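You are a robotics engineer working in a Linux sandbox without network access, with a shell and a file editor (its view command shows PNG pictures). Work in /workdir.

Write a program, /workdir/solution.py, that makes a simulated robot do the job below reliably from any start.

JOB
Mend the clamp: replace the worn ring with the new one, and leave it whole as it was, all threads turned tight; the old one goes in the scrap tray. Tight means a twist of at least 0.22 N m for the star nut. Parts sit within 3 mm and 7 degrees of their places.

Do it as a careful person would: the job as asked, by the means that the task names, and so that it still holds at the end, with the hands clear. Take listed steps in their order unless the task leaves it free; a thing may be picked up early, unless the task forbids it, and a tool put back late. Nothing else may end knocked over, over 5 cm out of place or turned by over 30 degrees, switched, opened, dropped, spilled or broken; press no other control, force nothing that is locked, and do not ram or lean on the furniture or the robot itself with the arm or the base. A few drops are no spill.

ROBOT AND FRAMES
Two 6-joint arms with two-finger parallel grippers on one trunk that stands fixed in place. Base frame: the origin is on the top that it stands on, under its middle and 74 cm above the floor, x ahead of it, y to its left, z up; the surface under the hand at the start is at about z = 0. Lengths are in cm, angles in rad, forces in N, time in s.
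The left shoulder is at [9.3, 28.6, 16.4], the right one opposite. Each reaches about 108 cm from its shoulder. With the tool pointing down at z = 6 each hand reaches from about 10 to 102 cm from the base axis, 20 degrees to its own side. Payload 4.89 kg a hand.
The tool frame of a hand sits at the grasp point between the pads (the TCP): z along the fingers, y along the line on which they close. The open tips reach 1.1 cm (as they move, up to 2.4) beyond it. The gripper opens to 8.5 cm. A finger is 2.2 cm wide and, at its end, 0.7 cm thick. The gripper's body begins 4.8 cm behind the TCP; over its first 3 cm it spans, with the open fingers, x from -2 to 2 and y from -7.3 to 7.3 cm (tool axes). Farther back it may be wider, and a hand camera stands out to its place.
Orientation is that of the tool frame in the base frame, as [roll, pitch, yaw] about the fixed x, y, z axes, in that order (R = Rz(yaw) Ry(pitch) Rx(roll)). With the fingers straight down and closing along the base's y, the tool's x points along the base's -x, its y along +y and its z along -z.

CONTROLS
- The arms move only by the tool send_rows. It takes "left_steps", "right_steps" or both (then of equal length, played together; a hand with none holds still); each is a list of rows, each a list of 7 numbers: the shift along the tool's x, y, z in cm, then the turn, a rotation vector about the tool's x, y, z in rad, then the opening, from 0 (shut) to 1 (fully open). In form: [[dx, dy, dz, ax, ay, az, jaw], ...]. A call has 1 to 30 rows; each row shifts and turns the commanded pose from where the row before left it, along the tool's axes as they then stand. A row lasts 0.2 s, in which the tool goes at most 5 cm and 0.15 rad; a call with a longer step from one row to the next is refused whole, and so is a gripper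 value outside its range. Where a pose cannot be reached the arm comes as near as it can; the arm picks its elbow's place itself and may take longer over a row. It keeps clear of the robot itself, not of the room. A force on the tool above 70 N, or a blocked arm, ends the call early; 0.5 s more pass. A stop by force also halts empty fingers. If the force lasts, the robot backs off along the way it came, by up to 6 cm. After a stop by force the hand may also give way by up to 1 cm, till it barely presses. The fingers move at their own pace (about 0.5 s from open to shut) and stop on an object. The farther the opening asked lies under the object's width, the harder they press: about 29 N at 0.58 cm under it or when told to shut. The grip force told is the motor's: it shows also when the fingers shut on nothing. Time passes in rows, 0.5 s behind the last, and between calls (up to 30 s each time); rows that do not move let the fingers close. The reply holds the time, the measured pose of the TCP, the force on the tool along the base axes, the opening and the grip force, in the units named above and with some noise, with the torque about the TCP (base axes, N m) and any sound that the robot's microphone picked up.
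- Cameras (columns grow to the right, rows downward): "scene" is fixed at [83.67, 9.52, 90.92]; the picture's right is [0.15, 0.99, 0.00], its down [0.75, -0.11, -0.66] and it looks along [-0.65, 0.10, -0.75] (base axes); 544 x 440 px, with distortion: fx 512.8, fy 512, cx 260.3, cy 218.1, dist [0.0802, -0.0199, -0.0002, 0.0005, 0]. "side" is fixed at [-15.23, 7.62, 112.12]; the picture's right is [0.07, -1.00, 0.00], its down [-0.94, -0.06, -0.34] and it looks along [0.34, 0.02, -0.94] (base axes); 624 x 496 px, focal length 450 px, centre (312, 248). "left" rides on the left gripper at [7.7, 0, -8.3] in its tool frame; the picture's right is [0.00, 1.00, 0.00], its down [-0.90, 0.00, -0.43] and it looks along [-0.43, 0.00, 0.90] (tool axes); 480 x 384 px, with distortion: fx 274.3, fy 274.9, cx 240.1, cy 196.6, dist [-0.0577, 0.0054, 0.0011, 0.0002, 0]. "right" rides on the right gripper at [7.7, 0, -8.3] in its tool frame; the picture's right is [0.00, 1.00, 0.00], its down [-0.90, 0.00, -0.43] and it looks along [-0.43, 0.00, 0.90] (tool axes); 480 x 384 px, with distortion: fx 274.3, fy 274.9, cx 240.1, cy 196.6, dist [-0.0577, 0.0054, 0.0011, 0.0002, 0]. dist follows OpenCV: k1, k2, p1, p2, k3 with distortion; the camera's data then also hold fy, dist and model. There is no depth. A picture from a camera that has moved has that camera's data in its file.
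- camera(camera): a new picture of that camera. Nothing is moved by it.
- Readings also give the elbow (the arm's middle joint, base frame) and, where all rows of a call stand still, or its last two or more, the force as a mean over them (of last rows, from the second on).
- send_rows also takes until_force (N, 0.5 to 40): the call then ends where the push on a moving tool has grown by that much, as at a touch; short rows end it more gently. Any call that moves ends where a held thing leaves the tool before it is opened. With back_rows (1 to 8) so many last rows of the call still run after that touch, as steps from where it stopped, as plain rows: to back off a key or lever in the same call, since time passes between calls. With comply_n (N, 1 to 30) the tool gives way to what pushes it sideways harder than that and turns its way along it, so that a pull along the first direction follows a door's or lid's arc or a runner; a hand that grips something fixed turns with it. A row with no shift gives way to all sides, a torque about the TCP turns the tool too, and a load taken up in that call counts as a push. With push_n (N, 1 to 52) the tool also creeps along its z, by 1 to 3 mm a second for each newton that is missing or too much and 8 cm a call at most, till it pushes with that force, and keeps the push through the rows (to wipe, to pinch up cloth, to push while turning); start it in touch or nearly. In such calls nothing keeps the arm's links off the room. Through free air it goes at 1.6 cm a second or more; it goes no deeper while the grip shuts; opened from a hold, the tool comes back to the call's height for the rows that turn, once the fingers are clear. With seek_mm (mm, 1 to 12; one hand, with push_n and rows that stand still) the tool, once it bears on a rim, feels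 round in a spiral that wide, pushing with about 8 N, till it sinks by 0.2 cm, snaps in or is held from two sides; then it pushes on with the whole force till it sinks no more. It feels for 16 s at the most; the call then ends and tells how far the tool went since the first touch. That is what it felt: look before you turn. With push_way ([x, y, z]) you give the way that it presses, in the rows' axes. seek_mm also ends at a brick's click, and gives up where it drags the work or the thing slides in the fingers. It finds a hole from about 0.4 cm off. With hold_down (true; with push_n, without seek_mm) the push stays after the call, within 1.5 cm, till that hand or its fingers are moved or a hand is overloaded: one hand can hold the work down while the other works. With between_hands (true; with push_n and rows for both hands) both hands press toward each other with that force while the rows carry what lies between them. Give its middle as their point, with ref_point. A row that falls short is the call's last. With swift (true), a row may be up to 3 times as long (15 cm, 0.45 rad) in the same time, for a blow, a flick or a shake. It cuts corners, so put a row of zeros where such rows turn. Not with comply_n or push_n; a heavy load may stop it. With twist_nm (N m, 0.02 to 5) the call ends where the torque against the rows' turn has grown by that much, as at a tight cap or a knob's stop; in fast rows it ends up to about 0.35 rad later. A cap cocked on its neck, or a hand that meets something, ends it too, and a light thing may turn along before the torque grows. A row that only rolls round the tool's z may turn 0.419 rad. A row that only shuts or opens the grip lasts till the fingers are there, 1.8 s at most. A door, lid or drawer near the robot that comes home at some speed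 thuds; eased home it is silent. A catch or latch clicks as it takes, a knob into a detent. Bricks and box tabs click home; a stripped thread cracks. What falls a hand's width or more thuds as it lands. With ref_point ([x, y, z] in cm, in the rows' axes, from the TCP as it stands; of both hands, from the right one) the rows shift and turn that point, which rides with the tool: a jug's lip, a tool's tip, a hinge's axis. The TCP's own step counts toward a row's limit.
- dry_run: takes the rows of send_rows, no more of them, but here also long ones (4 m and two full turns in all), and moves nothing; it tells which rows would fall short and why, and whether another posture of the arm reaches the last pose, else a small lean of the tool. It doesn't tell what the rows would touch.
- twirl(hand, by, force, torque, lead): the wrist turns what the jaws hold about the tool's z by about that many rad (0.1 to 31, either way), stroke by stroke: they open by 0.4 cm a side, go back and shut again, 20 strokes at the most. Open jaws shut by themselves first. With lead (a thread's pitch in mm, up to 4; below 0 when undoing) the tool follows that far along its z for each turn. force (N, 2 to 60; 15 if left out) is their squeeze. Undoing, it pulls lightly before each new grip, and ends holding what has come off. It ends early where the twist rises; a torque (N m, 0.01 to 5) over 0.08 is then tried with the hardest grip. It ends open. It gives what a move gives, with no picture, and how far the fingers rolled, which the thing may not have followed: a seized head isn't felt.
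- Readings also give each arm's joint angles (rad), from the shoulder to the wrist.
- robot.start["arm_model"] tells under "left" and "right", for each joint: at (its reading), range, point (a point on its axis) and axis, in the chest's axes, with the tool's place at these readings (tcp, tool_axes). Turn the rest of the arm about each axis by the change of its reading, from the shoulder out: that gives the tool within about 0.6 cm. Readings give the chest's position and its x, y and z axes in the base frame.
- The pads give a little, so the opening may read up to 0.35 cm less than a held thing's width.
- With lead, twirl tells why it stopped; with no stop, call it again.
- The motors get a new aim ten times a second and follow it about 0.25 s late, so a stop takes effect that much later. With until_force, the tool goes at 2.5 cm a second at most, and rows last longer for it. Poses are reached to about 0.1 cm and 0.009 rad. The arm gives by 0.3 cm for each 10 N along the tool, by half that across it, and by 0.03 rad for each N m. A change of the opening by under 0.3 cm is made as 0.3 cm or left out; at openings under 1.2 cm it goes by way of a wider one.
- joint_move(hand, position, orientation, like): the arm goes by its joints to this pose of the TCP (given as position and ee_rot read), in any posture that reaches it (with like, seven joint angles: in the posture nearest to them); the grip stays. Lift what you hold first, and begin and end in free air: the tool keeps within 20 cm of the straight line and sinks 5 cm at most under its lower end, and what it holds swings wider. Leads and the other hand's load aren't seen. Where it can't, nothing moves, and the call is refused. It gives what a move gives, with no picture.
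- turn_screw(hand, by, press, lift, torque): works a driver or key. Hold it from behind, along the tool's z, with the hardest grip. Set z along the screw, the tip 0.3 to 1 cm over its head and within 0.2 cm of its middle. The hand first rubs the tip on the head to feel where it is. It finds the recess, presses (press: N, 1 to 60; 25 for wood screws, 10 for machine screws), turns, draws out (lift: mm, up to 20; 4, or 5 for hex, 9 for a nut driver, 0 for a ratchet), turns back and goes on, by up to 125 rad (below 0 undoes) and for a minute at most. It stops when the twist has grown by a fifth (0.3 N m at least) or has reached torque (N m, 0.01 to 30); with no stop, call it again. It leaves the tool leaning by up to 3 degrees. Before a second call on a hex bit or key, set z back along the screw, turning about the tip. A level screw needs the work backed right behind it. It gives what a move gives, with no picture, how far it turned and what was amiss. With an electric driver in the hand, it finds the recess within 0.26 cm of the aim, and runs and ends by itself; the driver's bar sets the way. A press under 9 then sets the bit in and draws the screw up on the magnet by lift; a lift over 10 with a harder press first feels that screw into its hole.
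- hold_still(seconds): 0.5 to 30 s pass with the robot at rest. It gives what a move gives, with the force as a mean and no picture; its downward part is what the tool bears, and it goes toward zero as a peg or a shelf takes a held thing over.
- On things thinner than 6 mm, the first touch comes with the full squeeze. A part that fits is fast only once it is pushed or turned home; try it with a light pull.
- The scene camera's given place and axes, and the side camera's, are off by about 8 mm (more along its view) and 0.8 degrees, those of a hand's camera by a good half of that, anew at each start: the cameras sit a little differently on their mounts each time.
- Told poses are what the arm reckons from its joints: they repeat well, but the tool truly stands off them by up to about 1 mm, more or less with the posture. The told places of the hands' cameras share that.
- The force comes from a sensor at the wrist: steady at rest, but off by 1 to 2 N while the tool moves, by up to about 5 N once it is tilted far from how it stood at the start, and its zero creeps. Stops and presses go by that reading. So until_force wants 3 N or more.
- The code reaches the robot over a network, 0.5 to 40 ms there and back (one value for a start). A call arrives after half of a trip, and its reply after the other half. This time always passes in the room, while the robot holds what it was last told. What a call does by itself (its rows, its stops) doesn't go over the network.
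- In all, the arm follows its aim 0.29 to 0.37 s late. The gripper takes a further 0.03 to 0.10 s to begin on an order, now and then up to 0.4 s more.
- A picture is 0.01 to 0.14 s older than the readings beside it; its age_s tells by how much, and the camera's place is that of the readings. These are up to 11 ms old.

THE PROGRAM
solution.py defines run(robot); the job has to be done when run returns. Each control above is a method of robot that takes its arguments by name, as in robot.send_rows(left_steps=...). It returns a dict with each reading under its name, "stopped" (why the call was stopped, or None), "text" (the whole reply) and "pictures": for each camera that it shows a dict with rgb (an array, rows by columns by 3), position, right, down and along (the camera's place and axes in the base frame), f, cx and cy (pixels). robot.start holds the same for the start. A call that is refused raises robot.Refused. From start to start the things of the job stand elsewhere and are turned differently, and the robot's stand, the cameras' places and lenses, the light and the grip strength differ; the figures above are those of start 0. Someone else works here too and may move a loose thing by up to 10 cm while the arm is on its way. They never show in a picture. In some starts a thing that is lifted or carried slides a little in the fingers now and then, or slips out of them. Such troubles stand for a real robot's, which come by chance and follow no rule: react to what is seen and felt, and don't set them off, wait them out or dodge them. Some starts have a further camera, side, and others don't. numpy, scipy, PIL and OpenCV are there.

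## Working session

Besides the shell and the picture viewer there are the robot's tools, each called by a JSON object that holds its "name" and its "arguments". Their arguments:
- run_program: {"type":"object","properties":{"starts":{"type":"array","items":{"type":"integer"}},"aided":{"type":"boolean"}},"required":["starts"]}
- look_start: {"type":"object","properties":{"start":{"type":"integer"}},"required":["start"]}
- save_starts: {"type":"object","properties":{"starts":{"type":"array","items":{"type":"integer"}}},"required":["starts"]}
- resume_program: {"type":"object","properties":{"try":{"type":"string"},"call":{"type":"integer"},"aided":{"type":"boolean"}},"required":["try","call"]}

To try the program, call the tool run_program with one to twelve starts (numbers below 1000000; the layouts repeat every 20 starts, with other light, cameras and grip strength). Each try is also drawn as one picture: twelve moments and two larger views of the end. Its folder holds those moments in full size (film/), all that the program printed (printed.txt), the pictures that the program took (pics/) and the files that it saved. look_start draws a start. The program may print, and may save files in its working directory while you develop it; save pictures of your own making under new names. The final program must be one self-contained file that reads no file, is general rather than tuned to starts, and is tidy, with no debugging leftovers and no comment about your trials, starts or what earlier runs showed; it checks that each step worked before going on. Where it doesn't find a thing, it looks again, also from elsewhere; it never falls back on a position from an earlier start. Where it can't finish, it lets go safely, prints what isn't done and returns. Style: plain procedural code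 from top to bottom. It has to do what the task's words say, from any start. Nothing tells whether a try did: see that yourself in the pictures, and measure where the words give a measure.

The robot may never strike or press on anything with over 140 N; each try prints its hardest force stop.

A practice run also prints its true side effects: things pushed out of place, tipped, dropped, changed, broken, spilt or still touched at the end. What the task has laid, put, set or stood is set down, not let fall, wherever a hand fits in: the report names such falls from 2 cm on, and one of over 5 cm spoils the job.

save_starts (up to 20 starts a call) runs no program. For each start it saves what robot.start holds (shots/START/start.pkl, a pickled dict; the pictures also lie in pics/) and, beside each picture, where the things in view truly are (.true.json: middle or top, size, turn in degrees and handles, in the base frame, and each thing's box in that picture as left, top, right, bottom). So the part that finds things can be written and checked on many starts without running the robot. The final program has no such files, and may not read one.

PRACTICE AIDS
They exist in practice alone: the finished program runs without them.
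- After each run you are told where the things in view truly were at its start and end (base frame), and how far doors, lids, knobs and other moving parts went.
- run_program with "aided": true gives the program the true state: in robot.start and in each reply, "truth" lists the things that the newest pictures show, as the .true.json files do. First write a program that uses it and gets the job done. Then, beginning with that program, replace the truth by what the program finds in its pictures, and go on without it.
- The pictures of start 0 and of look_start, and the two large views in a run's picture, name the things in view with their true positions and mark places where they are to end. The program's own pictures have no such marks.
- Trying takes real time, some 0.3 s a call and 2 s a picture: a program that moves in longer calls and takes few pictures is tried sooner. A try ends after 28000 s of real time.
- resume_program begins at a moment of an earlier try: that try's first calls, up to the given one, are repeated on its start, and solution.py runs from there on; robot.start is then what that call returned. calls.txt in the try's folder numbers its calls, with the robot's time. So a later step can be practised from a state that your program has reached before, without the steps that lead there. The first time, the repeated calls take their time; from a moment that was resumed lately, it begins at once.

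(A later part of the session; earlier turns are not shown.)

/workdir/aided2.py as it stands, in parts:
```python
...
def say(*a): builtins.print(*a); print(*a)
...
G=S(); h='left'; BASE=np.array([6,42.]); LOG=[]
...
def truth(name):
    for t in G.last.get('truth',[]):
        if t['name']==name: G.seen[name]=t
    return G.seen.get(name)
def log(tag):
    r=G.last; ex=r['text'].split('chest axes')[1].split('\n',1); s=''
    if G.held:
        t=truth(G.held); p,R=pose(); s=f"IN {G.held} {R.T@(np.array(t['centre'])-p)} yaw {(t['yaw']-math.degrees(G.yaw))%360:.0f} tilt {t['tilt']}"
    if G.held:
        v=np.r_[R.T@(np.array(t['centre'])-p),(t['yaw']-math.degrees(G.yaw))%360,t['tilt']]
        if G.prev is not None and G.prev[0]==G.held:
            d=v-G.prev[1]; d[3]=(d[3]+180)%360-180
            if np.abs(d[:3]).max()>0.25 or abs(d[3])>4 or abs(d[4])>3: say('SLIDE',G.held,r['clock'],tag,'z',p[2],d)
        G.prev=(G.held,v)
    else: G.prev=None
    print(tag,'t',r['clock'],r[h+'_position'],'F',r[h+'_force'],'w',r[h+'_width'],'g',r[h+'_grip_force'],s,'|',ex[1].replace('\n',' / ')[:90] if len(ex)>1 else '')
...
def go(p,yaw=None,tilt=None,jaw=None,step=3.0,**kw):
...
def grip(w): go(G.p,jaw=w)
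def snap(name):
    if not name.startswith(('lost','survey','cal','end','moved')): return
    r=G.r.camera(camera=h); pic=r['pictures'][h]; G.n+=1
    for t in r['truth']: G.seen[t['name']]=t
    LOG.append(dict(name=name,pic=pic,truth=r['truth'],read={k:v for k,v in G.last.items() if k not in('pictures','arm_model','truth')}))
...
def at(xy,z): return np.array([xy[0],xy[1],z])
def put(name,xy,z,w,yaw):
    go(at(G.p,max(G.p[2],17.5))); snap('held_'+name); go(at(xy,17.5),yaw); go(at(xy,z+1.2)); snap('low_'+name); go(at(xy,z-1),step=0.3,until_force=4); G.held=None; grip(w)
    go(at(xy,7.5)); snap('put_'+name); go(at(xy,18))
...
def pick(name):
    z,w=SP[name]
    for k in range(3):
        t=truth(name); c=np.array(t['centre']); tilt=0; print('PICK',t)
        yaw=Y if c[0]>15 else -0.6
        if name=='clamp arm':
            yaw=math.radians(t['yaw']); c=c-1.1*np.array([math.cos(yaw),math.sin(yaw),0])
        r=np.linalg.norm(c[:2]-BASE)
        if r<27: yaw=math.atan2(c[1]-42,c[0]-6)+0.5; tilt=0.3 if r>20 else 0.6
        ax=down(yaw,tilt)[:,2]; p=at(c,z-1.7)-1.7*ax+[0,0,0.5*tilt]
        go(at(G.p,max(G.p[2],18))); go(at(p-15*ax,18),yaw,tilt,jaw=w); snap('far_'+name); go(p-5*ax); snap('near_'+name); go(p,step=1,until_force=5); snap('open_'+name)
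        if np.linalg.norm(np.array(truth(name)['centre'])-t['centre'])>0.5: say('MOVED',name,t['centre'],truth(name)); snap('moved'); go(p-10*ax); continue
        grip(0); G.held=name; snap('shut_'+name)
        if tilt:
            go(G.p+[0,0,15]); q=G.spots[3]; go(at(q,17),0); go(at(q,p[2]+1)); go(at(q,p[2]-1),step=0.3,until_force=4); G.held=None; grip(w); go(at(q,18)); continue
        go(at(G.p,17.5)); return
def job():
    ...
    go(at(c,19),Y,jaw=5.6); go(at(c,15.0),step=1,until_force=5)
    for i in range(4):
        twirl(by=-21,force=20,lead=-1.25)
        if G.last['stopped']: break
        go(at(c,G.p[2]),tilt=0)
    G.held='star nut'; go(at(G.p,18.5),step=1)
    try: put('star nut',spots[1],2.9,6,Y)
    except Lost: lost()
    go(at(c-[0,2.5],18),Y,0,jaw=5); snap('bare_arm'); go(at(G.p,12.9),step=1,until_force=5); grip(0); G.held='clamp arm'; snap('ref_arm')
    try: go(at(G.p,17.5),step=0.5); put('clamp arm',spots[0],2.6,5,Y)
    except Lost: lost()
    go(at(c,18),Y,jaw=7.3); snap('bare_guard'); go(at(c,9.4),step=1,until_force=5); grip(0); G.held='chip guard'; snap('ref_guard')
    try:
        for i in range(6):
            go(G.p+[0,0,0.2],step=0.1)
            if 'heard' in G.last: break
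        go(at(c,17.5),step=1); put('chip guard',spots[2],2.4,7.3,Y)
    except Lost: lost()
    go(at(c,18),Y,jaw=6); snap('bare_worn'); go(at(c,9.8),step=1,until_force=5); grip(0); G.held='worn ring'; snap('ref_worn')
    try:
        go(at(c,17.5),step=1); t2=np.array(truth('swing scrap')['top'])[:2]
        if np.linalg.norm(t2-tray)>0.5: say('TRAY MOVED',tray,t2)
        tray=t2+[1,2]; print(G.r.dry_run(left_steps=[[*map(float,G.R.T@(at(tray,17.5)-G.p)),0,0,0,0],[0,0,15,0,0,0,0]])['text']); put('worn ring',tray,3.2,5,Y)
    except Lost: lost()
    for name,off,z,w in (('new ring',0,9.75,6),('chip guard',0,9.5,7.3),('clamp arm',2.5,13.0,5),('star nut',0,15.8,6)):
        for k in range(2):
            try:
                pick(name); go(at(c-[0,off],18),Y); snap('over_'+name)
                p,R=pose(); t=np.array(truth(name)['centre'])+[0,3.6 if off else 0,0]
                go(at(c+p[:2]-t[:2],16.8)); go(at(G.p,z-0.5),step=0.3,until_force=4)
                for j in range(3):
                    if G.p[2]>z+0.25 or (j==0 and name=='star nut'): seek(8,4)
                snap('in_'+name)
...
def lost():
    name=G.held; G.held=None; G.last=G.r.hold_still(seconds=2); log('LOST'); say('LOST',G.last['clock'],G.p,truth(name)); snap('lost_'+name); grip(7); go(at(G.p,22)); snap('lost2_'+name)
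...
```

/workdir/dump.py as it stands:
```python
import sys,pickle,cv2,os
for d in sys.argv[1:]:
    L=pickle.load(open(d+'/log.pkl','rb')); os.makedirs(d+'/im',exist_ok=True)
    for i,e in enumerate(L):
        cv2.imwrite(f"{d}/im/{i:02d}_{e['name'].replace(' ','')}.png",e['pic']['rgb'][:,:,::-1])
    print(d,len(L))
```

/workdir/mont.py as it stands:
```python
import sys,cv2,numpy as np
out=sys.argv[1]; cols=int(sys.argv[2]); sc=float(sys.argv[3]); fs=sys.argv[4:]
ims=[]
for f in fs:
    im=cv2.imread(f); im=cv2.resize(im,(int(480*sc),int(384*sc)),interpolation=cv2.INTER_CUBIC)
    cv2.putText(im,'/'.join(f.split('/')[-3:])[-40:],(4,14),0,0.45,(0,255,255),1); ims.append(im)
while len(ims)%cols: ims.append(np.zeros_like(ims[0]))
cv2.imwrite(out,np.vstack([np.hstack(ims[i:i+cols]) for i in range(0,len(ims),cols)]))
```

{"name": "run_program", "arguments": {"starts": [2,3,5,7,8,9,10,11,12,13,14,15], "aided": true}}

```text
start 2: the program crashed; ended at 272 s after 61 calls; force stops 0; side effects: swing worn is still touched; picture: runs/015_start2/film.png
truly, at the start (base frame, cm): new ring middle [34.4, 29.4, 0.7], turned 90.0 degrees; clamp arm middle [27.5, -0.6, 11.9], turned -90.0 degrees; chip guard middle [27.5, 3.0, 8.0], turned -90.0 degrees; star nut middle [27.5, 3.0, 13.4], turned -90.0 degrees; swing scrap top [26.5, -21.0, 0.4], turned -90.0 degrees; leaflet middle [56.1, 16.0, 13.3], turned -97.0 degrees; scrap tray middle [26.5, -21.0, 1.5], turned -90.0 degrees
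truly, at the end (base frame, cm): new ring middle [34.4, 29.4, 0.7], turned 90.0 degrees; clamp arm middle [16.1, 2.0, 1.5], turned -90.0 degrees; chip guard middle [38.0, 14.0, 1.0], turned -90.0 degrees; star nut middle [27.0, 14.9, 1.2], turned 90.0 degrees; worn ring middle [27.5, 2.9, 15.3], turned -90.0 degrees; swing scrap top [26.5, -21.0, 0.4], turned -90.0 degrees; scrap tray middle [26.5, -21.0, 1.5], turned -90.0 degrees; leaflet middle [56.1, 16.0, 13.3], turned -97.0 degrees
Traceback (most recent call last):
  File "solution.py", line 149, in run
    try: job()
         ~~~^^
  File "solution.py", line 125, in job
    go(at(c,17.5),step=1); t2=np.array(truth('swing scrap')['top'])[:2]
    ~~^^^^^^^^^^^^^^^^^^^
  File "solution.py", line 48, in go
    log('go')
    ~~~^^^^^^
  File "solution.py", line 26, in log
    t=truth(G.held); p,R=pose(); s=f"IN {G.held} {R.T@(np.array(t['centre'])-p)} yaw {(t['yaw']-math.degrees(G.yaw))%360:.0f} tilt {t['tilt']}"
                                                                ~^^^^^^^^^^
TypeError: 'NoneType' object is not subscriptable

start 3: the program crashed; ended at 272 s after 61 calls; force stops 0; side effects: swing worn is still touched; picture: runs/015_start3/film.png
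truly, at the start (base frame, cm): new ring middle [13.7, 5.3, 0.7], turned 59.0 degrees; clamp arm middle [27.5, 9.4, 11.9], turned -90.0 degrees; chip guard middle [27.5, 13.0, 8.0], turned -90.0 degrees; star nut middle [27.5, 13.0, 13.4], turned -90.0 degrees; swing scrap top [26.5, -11.0, 0.4], turned -90.0 degrees; leaflet middle [60.7, 14.9, 13.3], turned -101.0 degrees
truly, at the end (base frame, cm): new ring middle [13.7, 5.3, 0.7], turned 59.0 degrees; clamp arm middle [39.1, 11.9, 1.5], turned -90.0 degrees; chip guard middle [16.0, 15.1, 1.0], turned -90.0 degrees; star nut middle [29.9, 25.0, 1.2], turned 83.0 degrees; worn ring middle [27.5, 13.0, 15.4], turned -90.0 degrees; swing scrap top [26.5, -11.0, 0.4], turned -90.0 degrees; scrap tray middle [26.5, -11.0, 1.5], turned -90.0 degrees; leaflet middle [60.7, 14.9, 13.3], turned -101.0 degrees
SLIDE star nut 216.9 go z 17.5 [-0.12 -0.04 -0.02 -5.22  0.  ]
Traceback (most recent call last):
  File "solution.py", line 149, in run
    try: job()
         ~~~^^
  File "solution.py", line 125, in job
    go(at(c,17.5),step=1); t2=np.array(truth('swing scrap')['top'])[:2]
    ~~^^^^^^^^^^^^^^^^^^^
  File "solution.py", line 48, in go
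    log('go')
    ~~~^^^^^^
  File "solution.py", line 26, in log
    t=truth(G.held); p,R=pose(); s=f"IN {G.held} {R.T@(np.array(t['centre'])-p)} yaw {(t['yaw']-math.degrees(G.yaw))%360:.0f} tilt {t['tilt']}"
                                                                ~^^^^^^^^^^
TypeError: 'NoneType' object is not subscriptable

start 5: the program crashed; ended at 265 s after 59 calls; force stops 0; side effects: swing guard is still touched; picture: runs/015_start5/film.png
truly, at the start (base frame, cm): new ring middle [1.3, 10.0, 0.7], turned 144.0 degrees; clamp arm middle [17.5, -0.6, 11.9], turned -90.0 degrees; chip guard middle [17.5, 3.0, 8.0], turned -90.0 degrees; star nut middle [17.5, 3.0, 13.4], turned -90.0 degrees; swing scrap top [16.5, -21.0, 0.4], turned -90.0 degrees; leaflet middle [49.3, 4.0, 13.3], turned -95.0 degrees; leaflet middle [80.1, 2.0, 13.3], turned 90.0 degrees
truly, at the end (base frame, cm): new ring middle [1.3, 10.0, 0.7], turned 144.0 degrees; clamp arm middle [29.0, 2.0, 1.5], turned -90.0 degrees; chip guard middle [17.5, 3.1, 15.8], turned -91.0 degrees; star nut middle [17.0, 15.0, 1.2], turned 91.0 degrees; worn ring middle [17.6, 3.0, 7.7], turned -87.0 degrees; swing scrap top [16.5, -21.0, 0.4], turned -90.0 degrees; scrap tray middle [16.5, -21.0, 1.5], turned -90.0 degrees; leaflet middle [49.3, 4.0, 13.3], turned -95.0 degrees
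SLIDE chip guard 251.7 go z 17.51 [-0.11 -0.    7.98 -1.    0.  ]
LOST 254.2 [17.46  3.04 17.51] {'name': 'chip guard', 'centre': [17.5, 3.0, 8.1], 'size': [5.2, 5.2, 1.9], 'yaw': -91.0, 'tilt': 0, 'foot_top_z': [7.1, 9.0]}
Traceback (most recent call last):
  File "solution.py", line 149, in run
    try: job()
         ~~~^^
  File "solution.py", line 125, in job
    go(at(c,17.5),step=1); t2=np.array(truth('swing scrap')['top'])[:2]
    ~~^^^^^^^^^^^^^^^^^^^
  File "solution.py", line 48, in go
    log('go')
    ~~~^^^^^^
  File "solution.py", line 26, in log
    t=truth(G.held); p,R=pose(); s=f"IN {G.held} {R.T@(np.array(t['centre'])-p)} yaw {(t['yaw']-math.degrees(G.yaw))%360:.0f} tilt {t['tilt']}"
                                                                ~^^^^^^^^^^
TypeError: 'NoneType' object is not subscriptable

start 7: the program crashed; ended at 270 s after 61 calls; force stops 0; side effects: swing worn is still touched; picture: runs/015_start7/film.png
truly, at the start (base frame, cm): new ring middle [34.9, 9.1, 0.7], turned -111.0 degrees; clamp arm middle [27.5, -5.6, 11.9], turned -90.0 degrees; chip guard middle [27.5, -2.0, 8.0], turned -90.0 degrees; star nut middle [27.5, -2.0, 13.4], turned -90.0 degrees; swing scrap top [26.5, -26.0, 0.4], turned -90.0 degrees; leaflet middle [51.1, 3.1, 13.3], turned -84.0 degrees; scrap tray middle [26.5, -26.0, 1.5], turned -90.0 degrees
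truly, at the end (base frame, cm): new ring middle [34.9, 9.1, 0.7], turned -111.0 degrees; clamp arm middle [16.0, -3.1, 1.5], turned -90.0 degrees; chip guard middle [13.0, 9.1, 1.0], turned -90.0 degrees; star nut middle [24.0, 10.0, 1.2], turned 91.0 degrees; worn ring middle [27.5, -2.0, 15.4], turned -90.0 degrees; swing scrap top [26.5, -26.0, 0.4], turned -90.0 degrees; leaflet middle [51.1, 3.1, 13.3], turned -84.0 degrees; scrap tray middle [26.5, -26.0, 1.5], turned -90.0 degrees
Traceback (most recent call last):
  File "solution.py", line 149, in run
    try: job()
         ~~~^^
  File "solution.py", line 125, in job
    go(at(c,17.5),step=1); t2=np.array(truth('swing scrap')['top'])[:2]
    ~~^^^^^^^^^^^^^^^^^^^
  File "solution.py", line 48, in go
    log('go')
    ~~~^^^^^^
  File "solution.py", line 26, in log
    t=truth(G.held); p,R=pose(); s=f"IN {G.held} {R.T@(np.array(t['centre'])-p)} yaw {(t['yaw']-math.degrees(G.yaw))%360:.0f} tilt {t['tilt']}"
                                                                ~^^^^^^^^^^
TypeError: 'NoneType' object is not subscriptable

start 8: the program crashed; ended at 273 s after 61 calls; force stops 0; side effects: swing worn is still touched; picture: runs/015_start8/film.png
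truly, at the start (base frame, cm): new ring middle [7.8, 10.3, 0.7], turned 15.0 degrees; clamp arm middle [22.5, 4.4, 11.9], turned -90.0 degrees; chip guard middle [22.5, 8.0, 8.0], turned -90.0 degrees; star nut middle [22.5, 8.0, 13.4], turned -90.0 degrees; swing scrap top [21.5, -16.0, 0.4], turned -90.0 degrees; leaflet middle [52.2, 18.7, 13.3], turned -85.0 degrees
truly, at the end (base frame, cm): new ring middle [7.8, 10.3, 0.7], turned 15.0 degrees; clamp arm middle [34.1, 6.9, 1.5], turned -90.0 degrees; chip guard middle [33.0, -7.9, 1.0], turned -90.0 degrees; star nut middle [25.1, 20.0, 1.2], turned 90.0 degrees; worn ring middle [22.5, 7.9, 15.4], turned -90.0 degrees; swing scrap top [21.5, -16.0, 0.4], turned -90.0 degrees; scrap tray middle [21.5, -16.0, 1.5], turned -90.0 degrees; leaflet middle [52.2, 18.7, 13.3], turned -85.0 degrees
Traceback (most recent call last):
  File "solution.py", line 149, in run
    try: job()
         ~~~^^
  File "solution.py", line 125, in job
    go(at(c,17.5),step=1); t2=np.array(truth('swing scrap')['top'])[:2]
    ~~^^^^^^^^^^^^^^^^^^^
  File "solution.py", line 48, in go
    log('go')
    ~~~^^^^^^
  File "solution.py", line 26, in log
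    t=truth(G.held); p,R=pose(); s=f"IN {G.held} {R.T@(np.array(t['centre'])-p)} yaw {(t['yaw']-math.degrees(G.yaw))%360:.0f} tilt {t['tilt']}"
                                                                ~^^^^^^^^^^
TypeError: 'NoneType' object is not subscriptable

start 9: the program crashed; ended at 264 s after 61 calls; force stops 0; side effects: swing worn is still touched; picture: runs/015_start9/film.png
truly, at the start (base frame, cm): new ring middle [21.6, 17.2, 0.7], turned 68.0 degrees; clamp arm middle [22.5, -0.6, 11.9], turned -90.0 degrees; chip guard middle [22.5, 3.0, 8.0], turned -90.0 degrees; star nut middle [22.5, 3.0, 13.4], turned -90.0 degrees; swing scrap top [21.5, -21.0, 0.4], turned -90.0 degrees; leaflet middle [53.4, 10.1, 13.3], turned -84.0 degrees
truly, at the end (base frame, cm): new ring middle [21.6, 17.2, 0.7], turned 68.0 degrees; clamp arm middle [34.0, 1.9, 1.5], turned -90.0 degrees; chip guard middle [32.1, 14.0, 1.0], turned -90.0 degrees; star nut middle [12.0, 11.9, 1.2], turned 92.0 degrees; swing scrap top [21.5, -21.0, 0.4], turned -90.0 degrees; scrap tray middle [21.5, -21.0, 1.5], turned -90.0 degrees; leaflet middle [53.4, 10.1, 13.3], turned -84.0 degrees
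Traceback (most recent call last):
  File "solution.py", line 149, in run
    try: job()
         ~~~^^
  File "solution.py", line 125, in job
    go(at(c,17.5),step=1); t2=np.array(truth('swing scrap')['top'])[:2]
    ~~^^^^^^^^^^^^^^^^^^^
  File "solution.py", line 48, in go
    log('go')
    ~~~^^^^^^
  File "solution.py", line 26, in log
    t=truth(G.held); p,R=pose(); s=f"IN {G.held} {R.T@(np.array(t['centre'])-p)} yaw {(t['yaw']-math.degrees(G.yaw))%360:.0f} tilt {t['tilt']}"
                                                                ~^^^^^^^^^^
TypeError: 'NoneType' object is not subscriptable

start 10: the program crashed; ended at 271 s after 61 calls; force stops 0; side effects: swing worn is still touched; picture: runs/015_start10/film.png
truly, at the start (base frame, cm): new ring middle [24.8, 25.2, 0.7], turned 122.0 degrees; clamp arm middle [22.5, 9.4, 11.9], turned -90.0 degrees; chip guard middle [22.5, 13.0, 8.0], turned -90.0 degrees; star nut middle [22.5, 13.0, 13.4], turned -90.0 degrees; swing scrap top [21.5, -11.0, 0.4], turned -90.0 degrees; leaflet middle [50.5, -0.7, 13.3], turned -104.0 degrees; scrap tray middle [21.5, -11.0, 1.5], turned -90.0 degrees
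truly, at the end (base frame, cm): new ring middle [24.8, 25.2, 0.7], turned 122.0 degrees; clamp arm middle [11.1, 11.9, 1.5], turned -90.0 degrees; chip guard middle [35.1, 24.0, 1.0], turned -90.0 degrees; star nut middle [34.2, 13.0, 1.2], turned 90.0 degrees; worn ring middle [22.5, 13.0, 15.4], turned -90.0 degrees; swing scrap top [21.5, -11.0, 0.4], turned -90.0 degrees; scrap tray middle [21.5, -11.0, 1.5], turned -90.0 degrees; leaflet middle [50.5, -0.7, 13.3], turned -104.0 degrees
Traceback (most recent call last):
  File "solution.py", line 149, in run
    try: job()
         ~~~^^
  File "solution.py", line 125, in job
    go(at(c,17.5),step=1); t2=np.array(truth('swing scrap')['top'])[:2]
    ~~^^^^^^^^^^^^^^^^^^^
  File "solution.py", line 48, in go
    log('go')
    ~~~^^^^^^
  File "solution.py", line 26, in log
    t=truth(G.held); p,R=pose(); s=f"IN {G.held} {R.T@(np.array(t['centre'])-p)} yaw {(t['yaw']-math.degrees(G.yaw))%360:.0f} tilt {t['tilt']}"
                                                                ~^^^^^^^^^^
TypeError: 'NoneType' object is not subscriptable

start 11: the program crashed; ended at 279 s after 61 calls; force stops 0; side effects: swing worn is still touched; picture: runs/015_start11/film.png
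truly, at the start (base frame, cm): new ring middle [30.1, 21.4, 0.7], turned 139.0 degrees; clamp arm middle [27.5, -0.6, 11.9], turned -90.0 degrees; chip guard middle [27.5, 3.0, 8.0], turned -90.0 degrees; star nut middle [27.5, 3.0, 13.4], turned -90.0 degrees; swing scrap top [26.5, -21.0, 0.4], turned -90.0 degrees; leaflet middle [50.4, -9.9, 13.3], turned -96.0 degrees; scrap tray middle [26.5, -21.0, 1.5], turned -90.0 degrees
truly, at the end (base frame, cm): new ring middle [30.1, 21.4, 0.7], turned 139.0 degrees; clamp arm middle [16.1, 1.9, 1.5], turned -90.0 degrees; chip guard middle [11.1, 13.0, 1.0], turned -90.0 degrees; star nut middle [22.0, 14.9, 1.2], turned 91.0 degrees; worn ring middle [27.6, 3.0, 15.4], turned -90.0 degrees; swing scrap top [26.5, -21.0, 0.4], turned -90.0 degrees; leaflet middle [50.4, -9.9, 13.3], turned -96.0 degrees; scrap tray middle [26.5, -21.0, 1.5], turned -90.0 degrees
Traceback (most recent call last):
  File "solution.py", line 149, in run
    try: job()
         ~~~^^
  File "solution.py", line 125, in job
    go(at(c,17.5),step=1); t2=np.array(truth('swing scrap')['top'])[:2]
    ~~^^^^^^^^^^^^^^^^^^^
  File "solution.py", line 48, in go
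    log('go')
    ~~~^^^^^^
  File "solution.py", line 26, in log
    t=truth(G.held); p,R=pose(); s=f"IN {G.held} {R.T@(np.array(t['centre'])-p)} yaw {(t['yaw']-math.degrees(G.yaw))%360:.0f} tilt {t['tilt']}"
                                                                ~^^^^^^^^^^
TypeError: 'NoneType' object is not subscriptable

start 12: the program crashed; ended at 270 s after 61 calls; force stops 0; side effects: swing worn is still touched; picture: runs/015_start12/film.png
truly, at the start (base frame, cm): new ring middle [35.5, 31.8, 0.7], turned -170.0 degrees; clamp arm middle [27.5, -0.6, 11.9], turned -90.0 degrees; chip guard middle [27.5, 3.0, 8.0], turned -90.0 degrees; star nut middle [27.5, 3.0, 13.4], turned -90.0 degrees; swing scrap top [26.5, -21.0, 0.4], turned -90.0 degrees; leaflet middle [59.3, 7.8, 13.3], turned -89.0 degrees; scrap tray middle [26.5, -21.0, 1.5], turned -90.0 degrees
truly, at the end (base frame, cm): new ring middle [35.5, 31.8, 0.7], turned -170.0 degrees; clamp arm middle [16.0, 1.9, 1.5], turned -90.0 degrees; chip guard middle [27.0, 15.1, 1.0], turned -90.0 degrees; star nut middle [38.9, 3.1, 1.2], turned 90.0 degrees; worn ring middle [27.5, 3.0, 15.4], turned -90.0 degrees; swing scrap top [26.5, -21.0, 0.4], turned -90.0 degrees; scrap tray middle [26.5, -21.0, 1.5], turned -90.0 degrees; leaflet middle [59.3, 7.8, 13.3], turned -89.0 degrees
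Traceback (most recent call last):
  File "solution.py", line 149, in run
    try: job()
         ~~~^^
  File "solution.py", line 125, in job
    go(at(c,17.5),step=1); t2=np.array(truth('swing scrap')['top'])[:2]
    ~~^^^^^^^^^^^^^^^^^^^
  File "solution.py", line 48, in go
    log('go')
    ~~~^^^^^^
  File "solution.py", line 26, in log
    t=truth(G.held); p,R=pose(); s=f"IN {G.held} {R.T@(np.array(t['centre'])-p)} yaw {(t['yaw']-math.degrees(G.yaw))%360:.0f} tilt {t['tilt']}"
                                                                ~^^^^^^^^^^
TypeError: 'NoneType' object is not subscriptable

start 13: the program crashed; ended at 283 s after 61 calls; force stops 0; side effects: swing worn is still touched; picture: runs/015_start13/film.png
truly, at the start (base frame, cm): new ring middle [26.1, 31.7, 0.7], turned 56.0 degrees; clamp arm middle [22.5, 4.4, 11.9], turned -90.0 degrees; chip guard middle [22.5, 8.0, 8.0], turned -90.0 degrees; star nut middle [22.5, 8.0, 13.4], turned -90.0 degrees; swing scrap top [21.5, -16.0, 0.4], turned -90.0 degrees; leaflet middle [47.7, 10.7, 13.3], turned -78.0 degrees; leaflet middle [85.1, 7.0, 13.3], turned 90.0 degrees
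truly, at the end (base frame, cm): new ring middle [26.1, 31.7, 0.7], turned 56.0 degrees; clamp arm middle [11.0, 10.0, 1.5], turned -90.0 degrees; chip guard middle [33.0, -6.9, 1.0], turned -84.0 degrees; star nut middle [24.9, 20.0, 1.2], turned 89.0 degrees; worn ring middle [22.5, 8.0, 15.4], turned -90.0 degrees; swing scrap top [21.5, -16.0, 0.4], turned -90.0 degrees; leaflet middle [47.7, 10.7, 13.3], turned -78.0 degrees; scrap tray middle [21.5, -16.0, 1.5], turned -90.0 degrees
SLIDE chip guard 266.2 go z 3.63 [-0.02 -0.04 -0.06  6.    0.  ]
Traceback (most recent call last):
  File "solution.py", line 149, in run
    try: job()
         ~~~^^
  File "solution.py", line 125, in job
    go(at(c,17.5),step=1); t2=np.array(truth('swing scrap')['top'])[:2]
    ~~^^^^^^^^^^^^^^^^^^^
  File "solution.py", line 48, in go
    log('go')
    ~~~^^^^^^
  File "solution.py", line 26, in log
    t=truth(G.held); p,R=pose(); s=f"IN {G.held} {R.T@(np.array(t['centre'])-p)} yaw {(t['yaw']-math.degrees(G.yaw))%360:.0f} tilt {t['tilt']}"
                                                                ~^^^^^^^^^^
TypeError: 'NoneType' object is not subscriptable

start 14: the program crashed; ended at 276 s after 61 calls; force stops 0; side effects: swing worn is still touched; picture: runs/015_start14/film.png
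truly, at the start (base frame, cm): new ring middle [9.3, 16.5, 0.7], turned -174.0 degrees; clamp arm middle [22.5, 4.4, 11.9], turned -90.0 degrees; chip guard middle [22.5, 8.0, 8.0], turned -90.0 degrees; star nut middle [22.5, 8.0, 13.4], turned -90.0 degrees; swing scrap top [21.5, -16.0, 0.4], turned -90.0 degrees; leaflet middle [48.8, 17.5, 13.3], turned -105.0 degrees; scrap tray middle [21.5, -16.0, 1.5], turned -90.0 degrees
truly, at the end (base frame, cm): new ring middle [9.3, 16.5, 0.7], turned -174.0 degrees; clamp arm middle [32.0, 25.0, 1.5], turned -90.0 degrees; chip guard middle [12.0, 7.9, 1.0], turned -90.0 degrees; star nut middle [23.0, 19.0, 1.2], turned 91.0 degrees; worn ring middle [22.5, 8.0, 15.4], turned -90.0 degrees; swing scrap top [21.5, -16.0, 0.4], turned -90.0 degrees; leaflet middle [48.8, 17.5, 13.3], turned -105.0 degrees; scrap tray middle [21.5, -16.0, 1.5], turned -90.0 degrees
Traceback (most recent call last):
  File "solution.py", line 149, in run
    try: job()
         ~~~^^
  File "solution.py", line 125, in job
    go(at(c,17.5),step=1); t2=np.array(truth('swing scrap')['top'])[:2]
    ~~^^^^^^^^^^^^^^^^^^^
  File "solution.py", line 48, in go
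    log('go')
    ~~~^^^^^^
  File "solution.py", line 26, in log
    t=truth(G.held); p,R=pose(); s=f"IN {G.held} {R.T@(np.array(t['centre'])-p)} yaw {(t['yaw']-math.degrees(G.yaw))%360:.0f} tilt {t['tilt']}"
                                                                ~^^^^^^^^^^
TypeError: 'NoneType' object is not subscriptable

start 15: the program crashed; ended at 270 s after 61 calls; force stops 0; side effects: swing worn is still touched; picture: runs/015_start15/film.png
truly, at the start (base frame, cm): new ring middle [6.8, 6.9, 0.7], turned 162.0 degrees; clamp arm middle [22.5, 9.4, 11.9], turned -90.0 degrees; chip guard middle [22.5, 13.0, 8.0], turned -90.0 degrees; star nut middle [22.5, 13.0, 13.4], turned -90.0 degrees; swing scrap top [21.5, -11.0, 0.4], turned -90.0 degrees; leaflet middle [50.1, 5.7, 13.3], turned -96.0 degrees
truly, at the end (base frame, cm): new ring middle [6.8, 6.9, 0.7], turned 162.0 degrees; clamp arm middle [33.9, 20.9, 1.5], turned -90.0 degrees; chip guard middle [12.0, 14.0, 1.0], turned -90.0 degrees; star nut middle [33.0, 7.1, 1.2], turned 89.0 degrees; worn ring middle [22.5, 13.0, 15.4], turned -90.0 degrees; swing scrap top [21.5, -11.0, 0.4], turned -90.0 degrees; leaflet middle [50.1, 5.7, 13.3], turned -96.0 degrees; scrap tray middle [21.5, -11.0, 1.5], turned -90.0 degrees
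Traceback (most recent call last):
  File "solution.py", line 149, in run
    try: job()
         ~~~^^
  File "solution.py", line 125, in job
    go(at(c,17.5),step=1); t2=np.array(truth('swing scrap')['top'])[:2]
    ~~^^^^^^^^^^^^^^^^^^^
  File "solution.py", line 48, in go
    log('go')
    ~~~^^^^^^
  File "solution.py", line 26, in log
    t=truth(G.held); p,R=pose(); s=f"IN {G.held} {R.T@(np.array(t['centre'])-p)} yaw {(t['yaw']-math.degrees(G.yaw))%360:.0f} tilt {t['tilt']}"
                                                                ~^^^^^^^^^^
TypeError: 'NoneType' object is not subscriptable
```

```bash
cd /workdir; tail -22 runs/015_start5/log.txt | cut -c1-260; grep RIGHT runs/015_start*/log.txt | cut -c1-150 | head -4; python dump.py runs/015_start* >/dev/null; python mont.py v/a.png 4 1 runs/015_start{2,3,5,7,8,9,10,11,12,13,14,15}/im/06*.png
```

```text
go t 230.2 [17.47, 0.51, 17.41] F [-0.9, 0.0, -3.1] w 2.58 g 32.0 IN clamp arm [-1.11  0.03  1.01] yaw 0 tilt 1 | 
go t 231.1 [17.48, 0.49, 17.51] F [-0.5, -0.7, -3.4] w 2.58 g 31.8 IN clamp arm [-1.09  0.02  1.01] yaw 0 tilt 1 | 
go t 232.5 [29.06, 3.0, 17.52] F [-1.1, -0.2, -3.0] w 2.58 g 31.9 IN clamp arm [-1.    0.04  1.02] yaw 0 tilt 1 | 
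go t 234.2 [29.06, 3.07, 3.75] F [-0.3, -0.4, -3.1] w 2.58 g 32.1 IN clamp arm [-1.07  0.04  0.95] yaw 0 tilt 1 | 
go t 236.0 [29.02, 3.05, 2.56] F [-0.4, 0.0, -3.0] w 2.58 g 32.4 IN clamp arm [-1.05 -0.02  1.06] yaw 0 tilt 1 | stopped in row 7 (left hand): the force on the tool changed by as much as was asked; the c
go t 237.5 [29.02, 3.05, 2.56] F [-0.4, -0.2, 0.0] w 5.05 g 0.0  | 
go t 238.6 [29.0, 3.01, 7.59] F [-0.3, 0.0, -0.2] w 5.05 g 0.1  | 
go t 240.0 [28.93, 2.98, 18.03] F [-0.5, -0.2, -0.1] w 5.05 g 0.0  | 
go t 241.4 [17.43, 2.95, 18.01] F [-0.3, 0.4, -0.1] w 7.37 g 0.0  | 
go t 245.5 [17.49, 2.97, 9.37] F [-0.5, -0.1, 0.1] w 7.37 g 0.0  | 
go t 247.2 [17.48, 2.96, 9.39] F [-0.2, 0.6, 0.1] w 5.24 g 31.6  | 
go t 248.2 [17.48, 2.96, 9.39] F [-0.2, 0.0, -2.7] w 5.24 g 31.8 IN chip guard [0.04 0.02 1.39] yaw 0 tilt 0 | 
go t 249.3 [17.5, 2.93, 9.73] F [-0.6, -0.1, -0.3] w 5.24 g 31.2 IN chip guard [ 0.07 -0.01  1.43] yaw 0 tilt 0 | heard: pop
SLIDE chip guard 251.7 go z 17.51 [-0.11 -0.    7.98 -1.    0.  ]
go t 251.7 [17.46, 3.04, 17.51] F [-0.9, -0.1, -0.1] w 0.53 g 4.2 IN chip guard [-0.04 -0.01  9.41] yaw 359 tilt 0 | stopped in row 8 (left hand): the held thing left the tool; the commanded pose is now the 
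LOST t 254.2 [17.46, 3.04, 17.5] F [-0.6, -0.1, -0.2] w 0.0 g 21.7  | 
LOST 254.2 [17.46  3.04 17.51] {'name': 'chip guard', 'centre': [17.5, 3.0, 8.1], 'size': [5.2, 5.2, 1.9], 'yaw': -91.0, 'tilt': 0, 'foot_top_z': [7.1, 9.0]}
go t 255.0 [17.47, 3.03, 17.51] F [-0.5, 0.3, -0.4] w 7.03 g 0.2  | 
go t 256.1 [17.48, 3.02, 22.0] F [-0.7, -0.5, -1.2] w 7.03 g 0.1  | 
go t 257.1 [17.48, 3.01, 17.98] F [-0.8, 0.0, 0.2] w 6.04 g 0.0  | 
go t 261.0 [17.51, 3.02, 9.82] F [-0.3, -0.5, 0.4] w 6.04 g 0.0  | 
go t 262.7 [17.51, 3.01, 9.84] F [-0.6, -0.5, 0.4] w 5.24 g 32.0  | 
runs/015_start10/log.txt:RIGHT [53.99, -13.94, 52.0] [0.286, 0.22, 0.0, 0.864, 1.084, 1.571, 0.286]
runs/015_start11/log.txt:RIGHT [53.9, -14.09, 51.97] [0.283, 0.215, 0.0, 0.873, 1.089, 1.571, 0.283]
runs/015_start12/log.txt:RIGHT [53.85, -14.06, 51.86] [0.284, 0.213, 0.0, 0.876, 1.091, 1.569, 0.283]
runs/015_start13/log.txt:RIGHT [54.03, -13.93, 52.02] [0.284, 0.22, 0.0, 0.864, 1.086, 1.569, 0.284]
```

View /workdir/v/a.png

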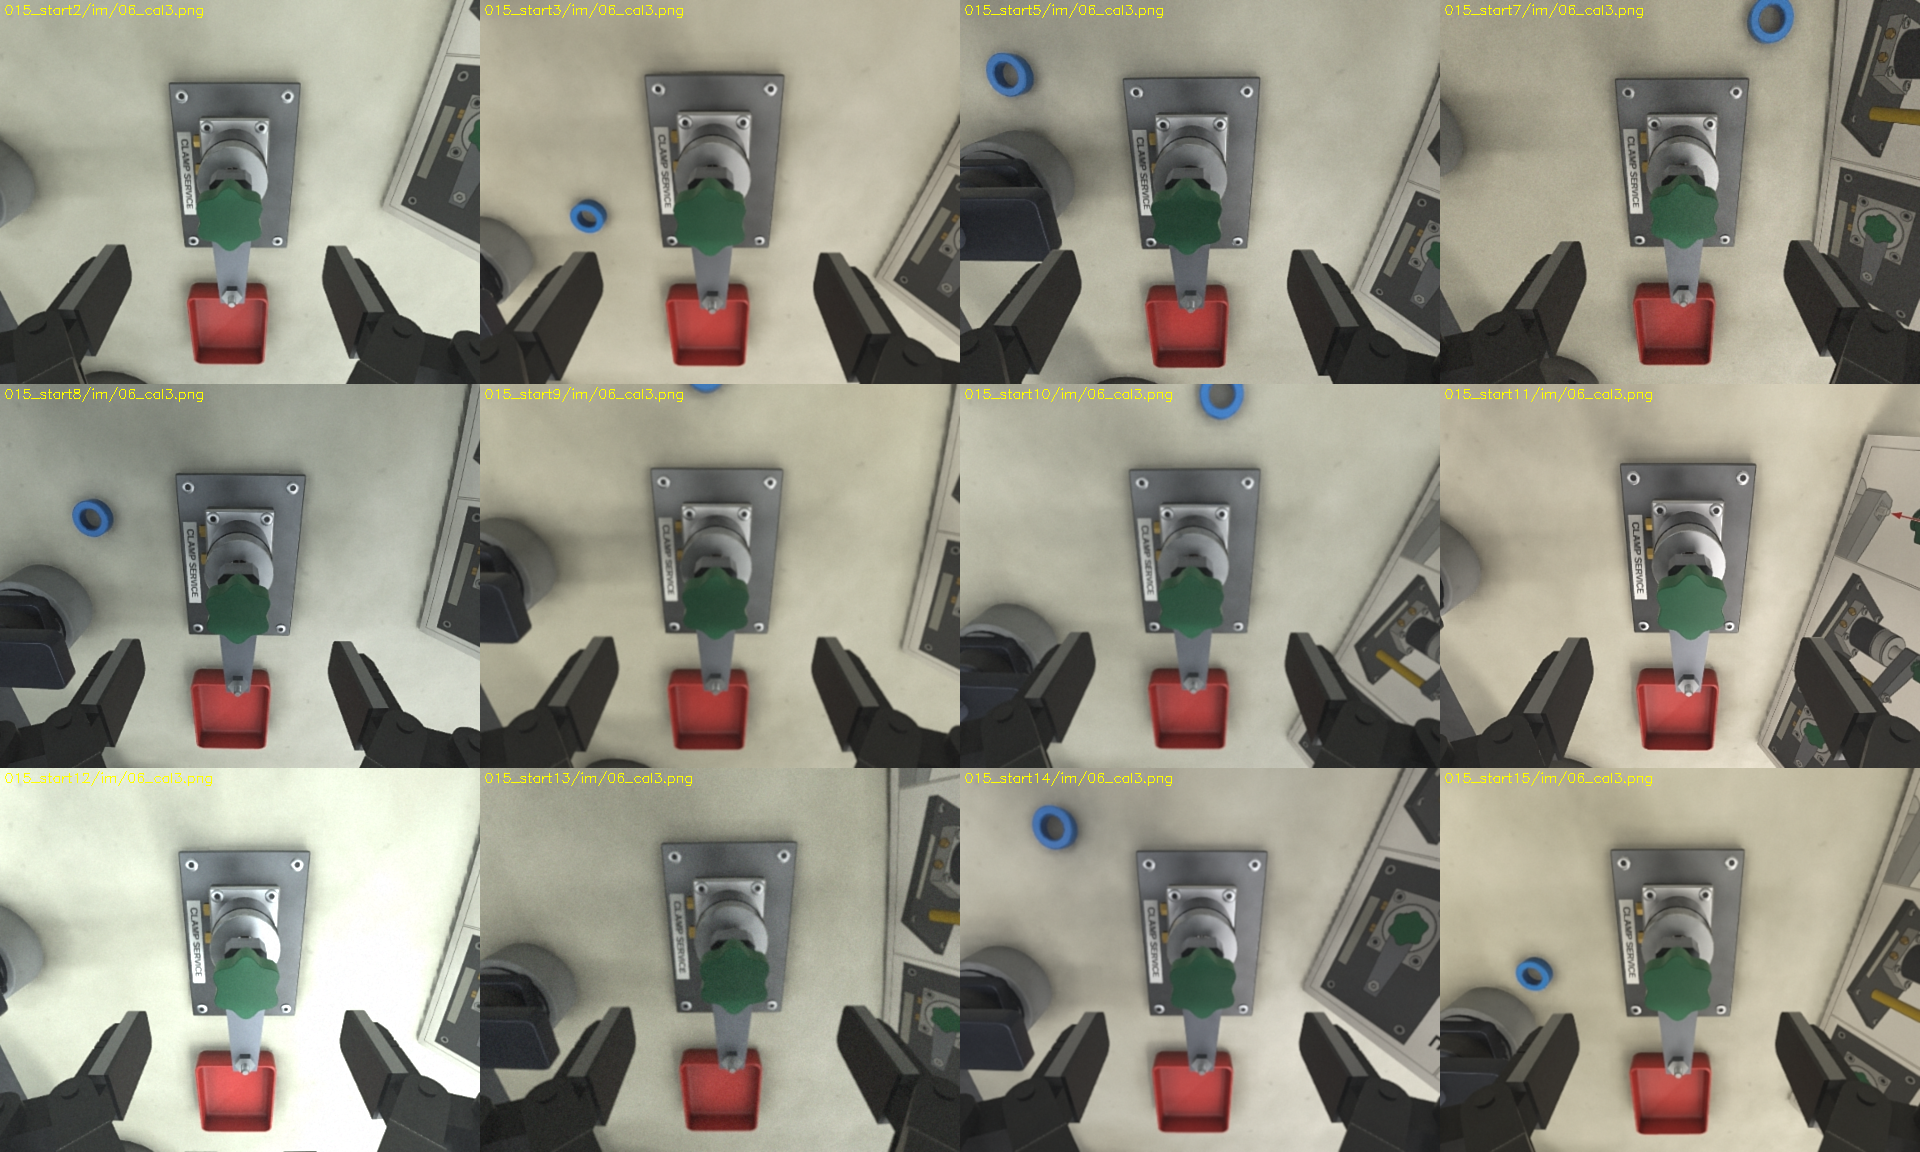

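```bash
cd /workdir && python - <<'EOF'
s=open('aided2.py').read()
s=s.replace("    if not name.startswith(('lost','survey','cal','end','moved')): return\n","    if name.startswith(('low_','shut_')): return\n")
s=s.replace("    try: job()\n","    try: job()\n    except Exception as e: say('CRASH',repr(e))\n")
# retry the removals after a slip-out
s=s.replace("""    go(at(c-[0,2.5],18),Y,0,jaw=5); snap('bare_arm'); go(at(G.p,12.9),step=1,until_force=5); grip(0); G.held='clamp arm'; snap('ref_arm')
    try: go(at(G.p,17.5),step=0.5); put('clamp arm',spots[0],2.6,5,Y)
    except Lost: lost()
""","""    if truth('star nut')['centre'][2]>10:
        go(at(c,19),Y,0,jaw=5.6); go(at(c,15.8),step=1,until_force=5); grip(0); G.held='star nut'; go(at(G.p,18.5),step=1); put('star nut',spots[1],2.9,6,Y)
    for k in range(3):
      if truth('clamp arm')['centre'][2]<10: break
      go(at(c-[0,2.5],18),Y,0,jaw=5); snap('bare_arm'); go(at(G.p,12.9),step=1,until_force=5); grip(0); G.held='clamp arm'; snap('ref_arm')
      try: go(at(G.p,17.5),step=0.5); put('clamp arm',spots[0],2.6,5,Y)
      except Lost: lost()
""")
a=s.index("    go(at(c,18),Y,jaw=7.3); snap('bare_guard')"); b=s.index("    go(at(c,18),Y,jaw=6); snap('bare_worn')"); e=s.index("    for name,off,z,w in")
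ind=lambda t:''.join('  '+l+'\n' for l in t.splitlines())
s=s[:a]+"    for k in range(3):\n      if truth('chip guard')['centre'][2]<7: break\n"+ind(s[a:b])+"    for k in range(3):\n      if k and truth('worn ring')['centre'][2]<7: break\n"+ind(s[b:e])+s[e:]
s=s.replace("if G.held:\n        t=truth","if G.held and truth(G.held):\n        t=truth").replace("    if G.held:\n        v=","    if G.held and truth(G.held):\n        v=")
s=s.replace("if np.abs(d[:3]).max()>0.25 or abs(d[3])>4 or abs(d[4])>3","if np.abs(d[:3]).max()>0.3 or abs(d[3])>12 or abs(d[4])>3")
open('aided2.py','w').write(s)
EOF
cp aided2.py solution.py; python -m py_compile solution.py; sed -n 112,142p solution.py
```

```text
    except Lost: lost()
    if truth('star nut')['centre'][2]>10:
        go(at(c,19),Y,0,jaw=5.6); go(at(c,15.8),step=1,until_force=5); grip(0); G.held='star nut'; go(at(G.p,18.5),step=1); put('star nut',spots[1],2.9,6,Y)
    for k in range(3):
      if truth('clamp arm')['centre'][2]<10: break
      go(at(c-[0,2.5],18),Y,0,jaw=5); snap('bare_arm'); go(at(G.p,12.9),step=1,until_force=5); grip(0); G.held='clamp arm'; snap('ref_arm')
      try: go(at(G.p,17.5),step=0.5); put('clamp arm',spots[0],2.6,5,Y)
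      except Lost: lost()
    for k in range(3):
      if truth('chip guard')['centre'][2]<7: break
      go(at(c,18),Y,jaw=7.3); snap('bare_guard'); go(at(c,9.4),step=1,until_force=5); grip(0); G.held='chip guard'; snap('ref_guard')
      try:
          for i in range(6):
              go(G.p+[0,0,0.2],step=0.1)
              if 'heard' in G.last: break
          go(at(c,17.5),step=1); put('chip guard',spots[2],2.4,7.3,Y)
      except Lost: lost()
    for k in range(3):
      if k and truth('worn ring')['centre'][2]<7: break
      go(at(c,18),Y,jaw=6); snap('bare_worn'); go(at(c,9.8),step=1,until_force=5); grip(0); G.held='worn ring'; snap('ref_worn')
      try:
          go(at(c,17.5),step=1); t2=np.array(truth('swing scrap')['top'])[:2]
          if np.linalg.norm(t2-tray)>0.5: say('TRAY MOVED',tray,t2)
          tray=t2+[1,2]; print(G.r.dry_run(left_steps=[[*map(float,G.R.T@(at(tray,17.5)-G.p)),0,0,0,0],[0,0,15,0,0,0,0]])['text']); put('worn ring',tray,3.2,5,Y)
      except Lost: lost()
    for name,off,z,w in (('new ring',0,9.75,6),('chip guard',0,9.5,7.3),('clamp arm',2.5,13.0,5),('star nut',0,15.8,6)):
        for k in range(2):
            try:
                pick(name); go(at(c-[0,off],18),Y); snap('over_'+name)
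                p,R=pose(); t=np.array(truth(name)['centre'])+[0,3.6 if off else 0,0]
                go(at(c+p[:2]-t[:2],16.8)); go(at(G.p,z-0.5),step=0.3,until_force=4)
```

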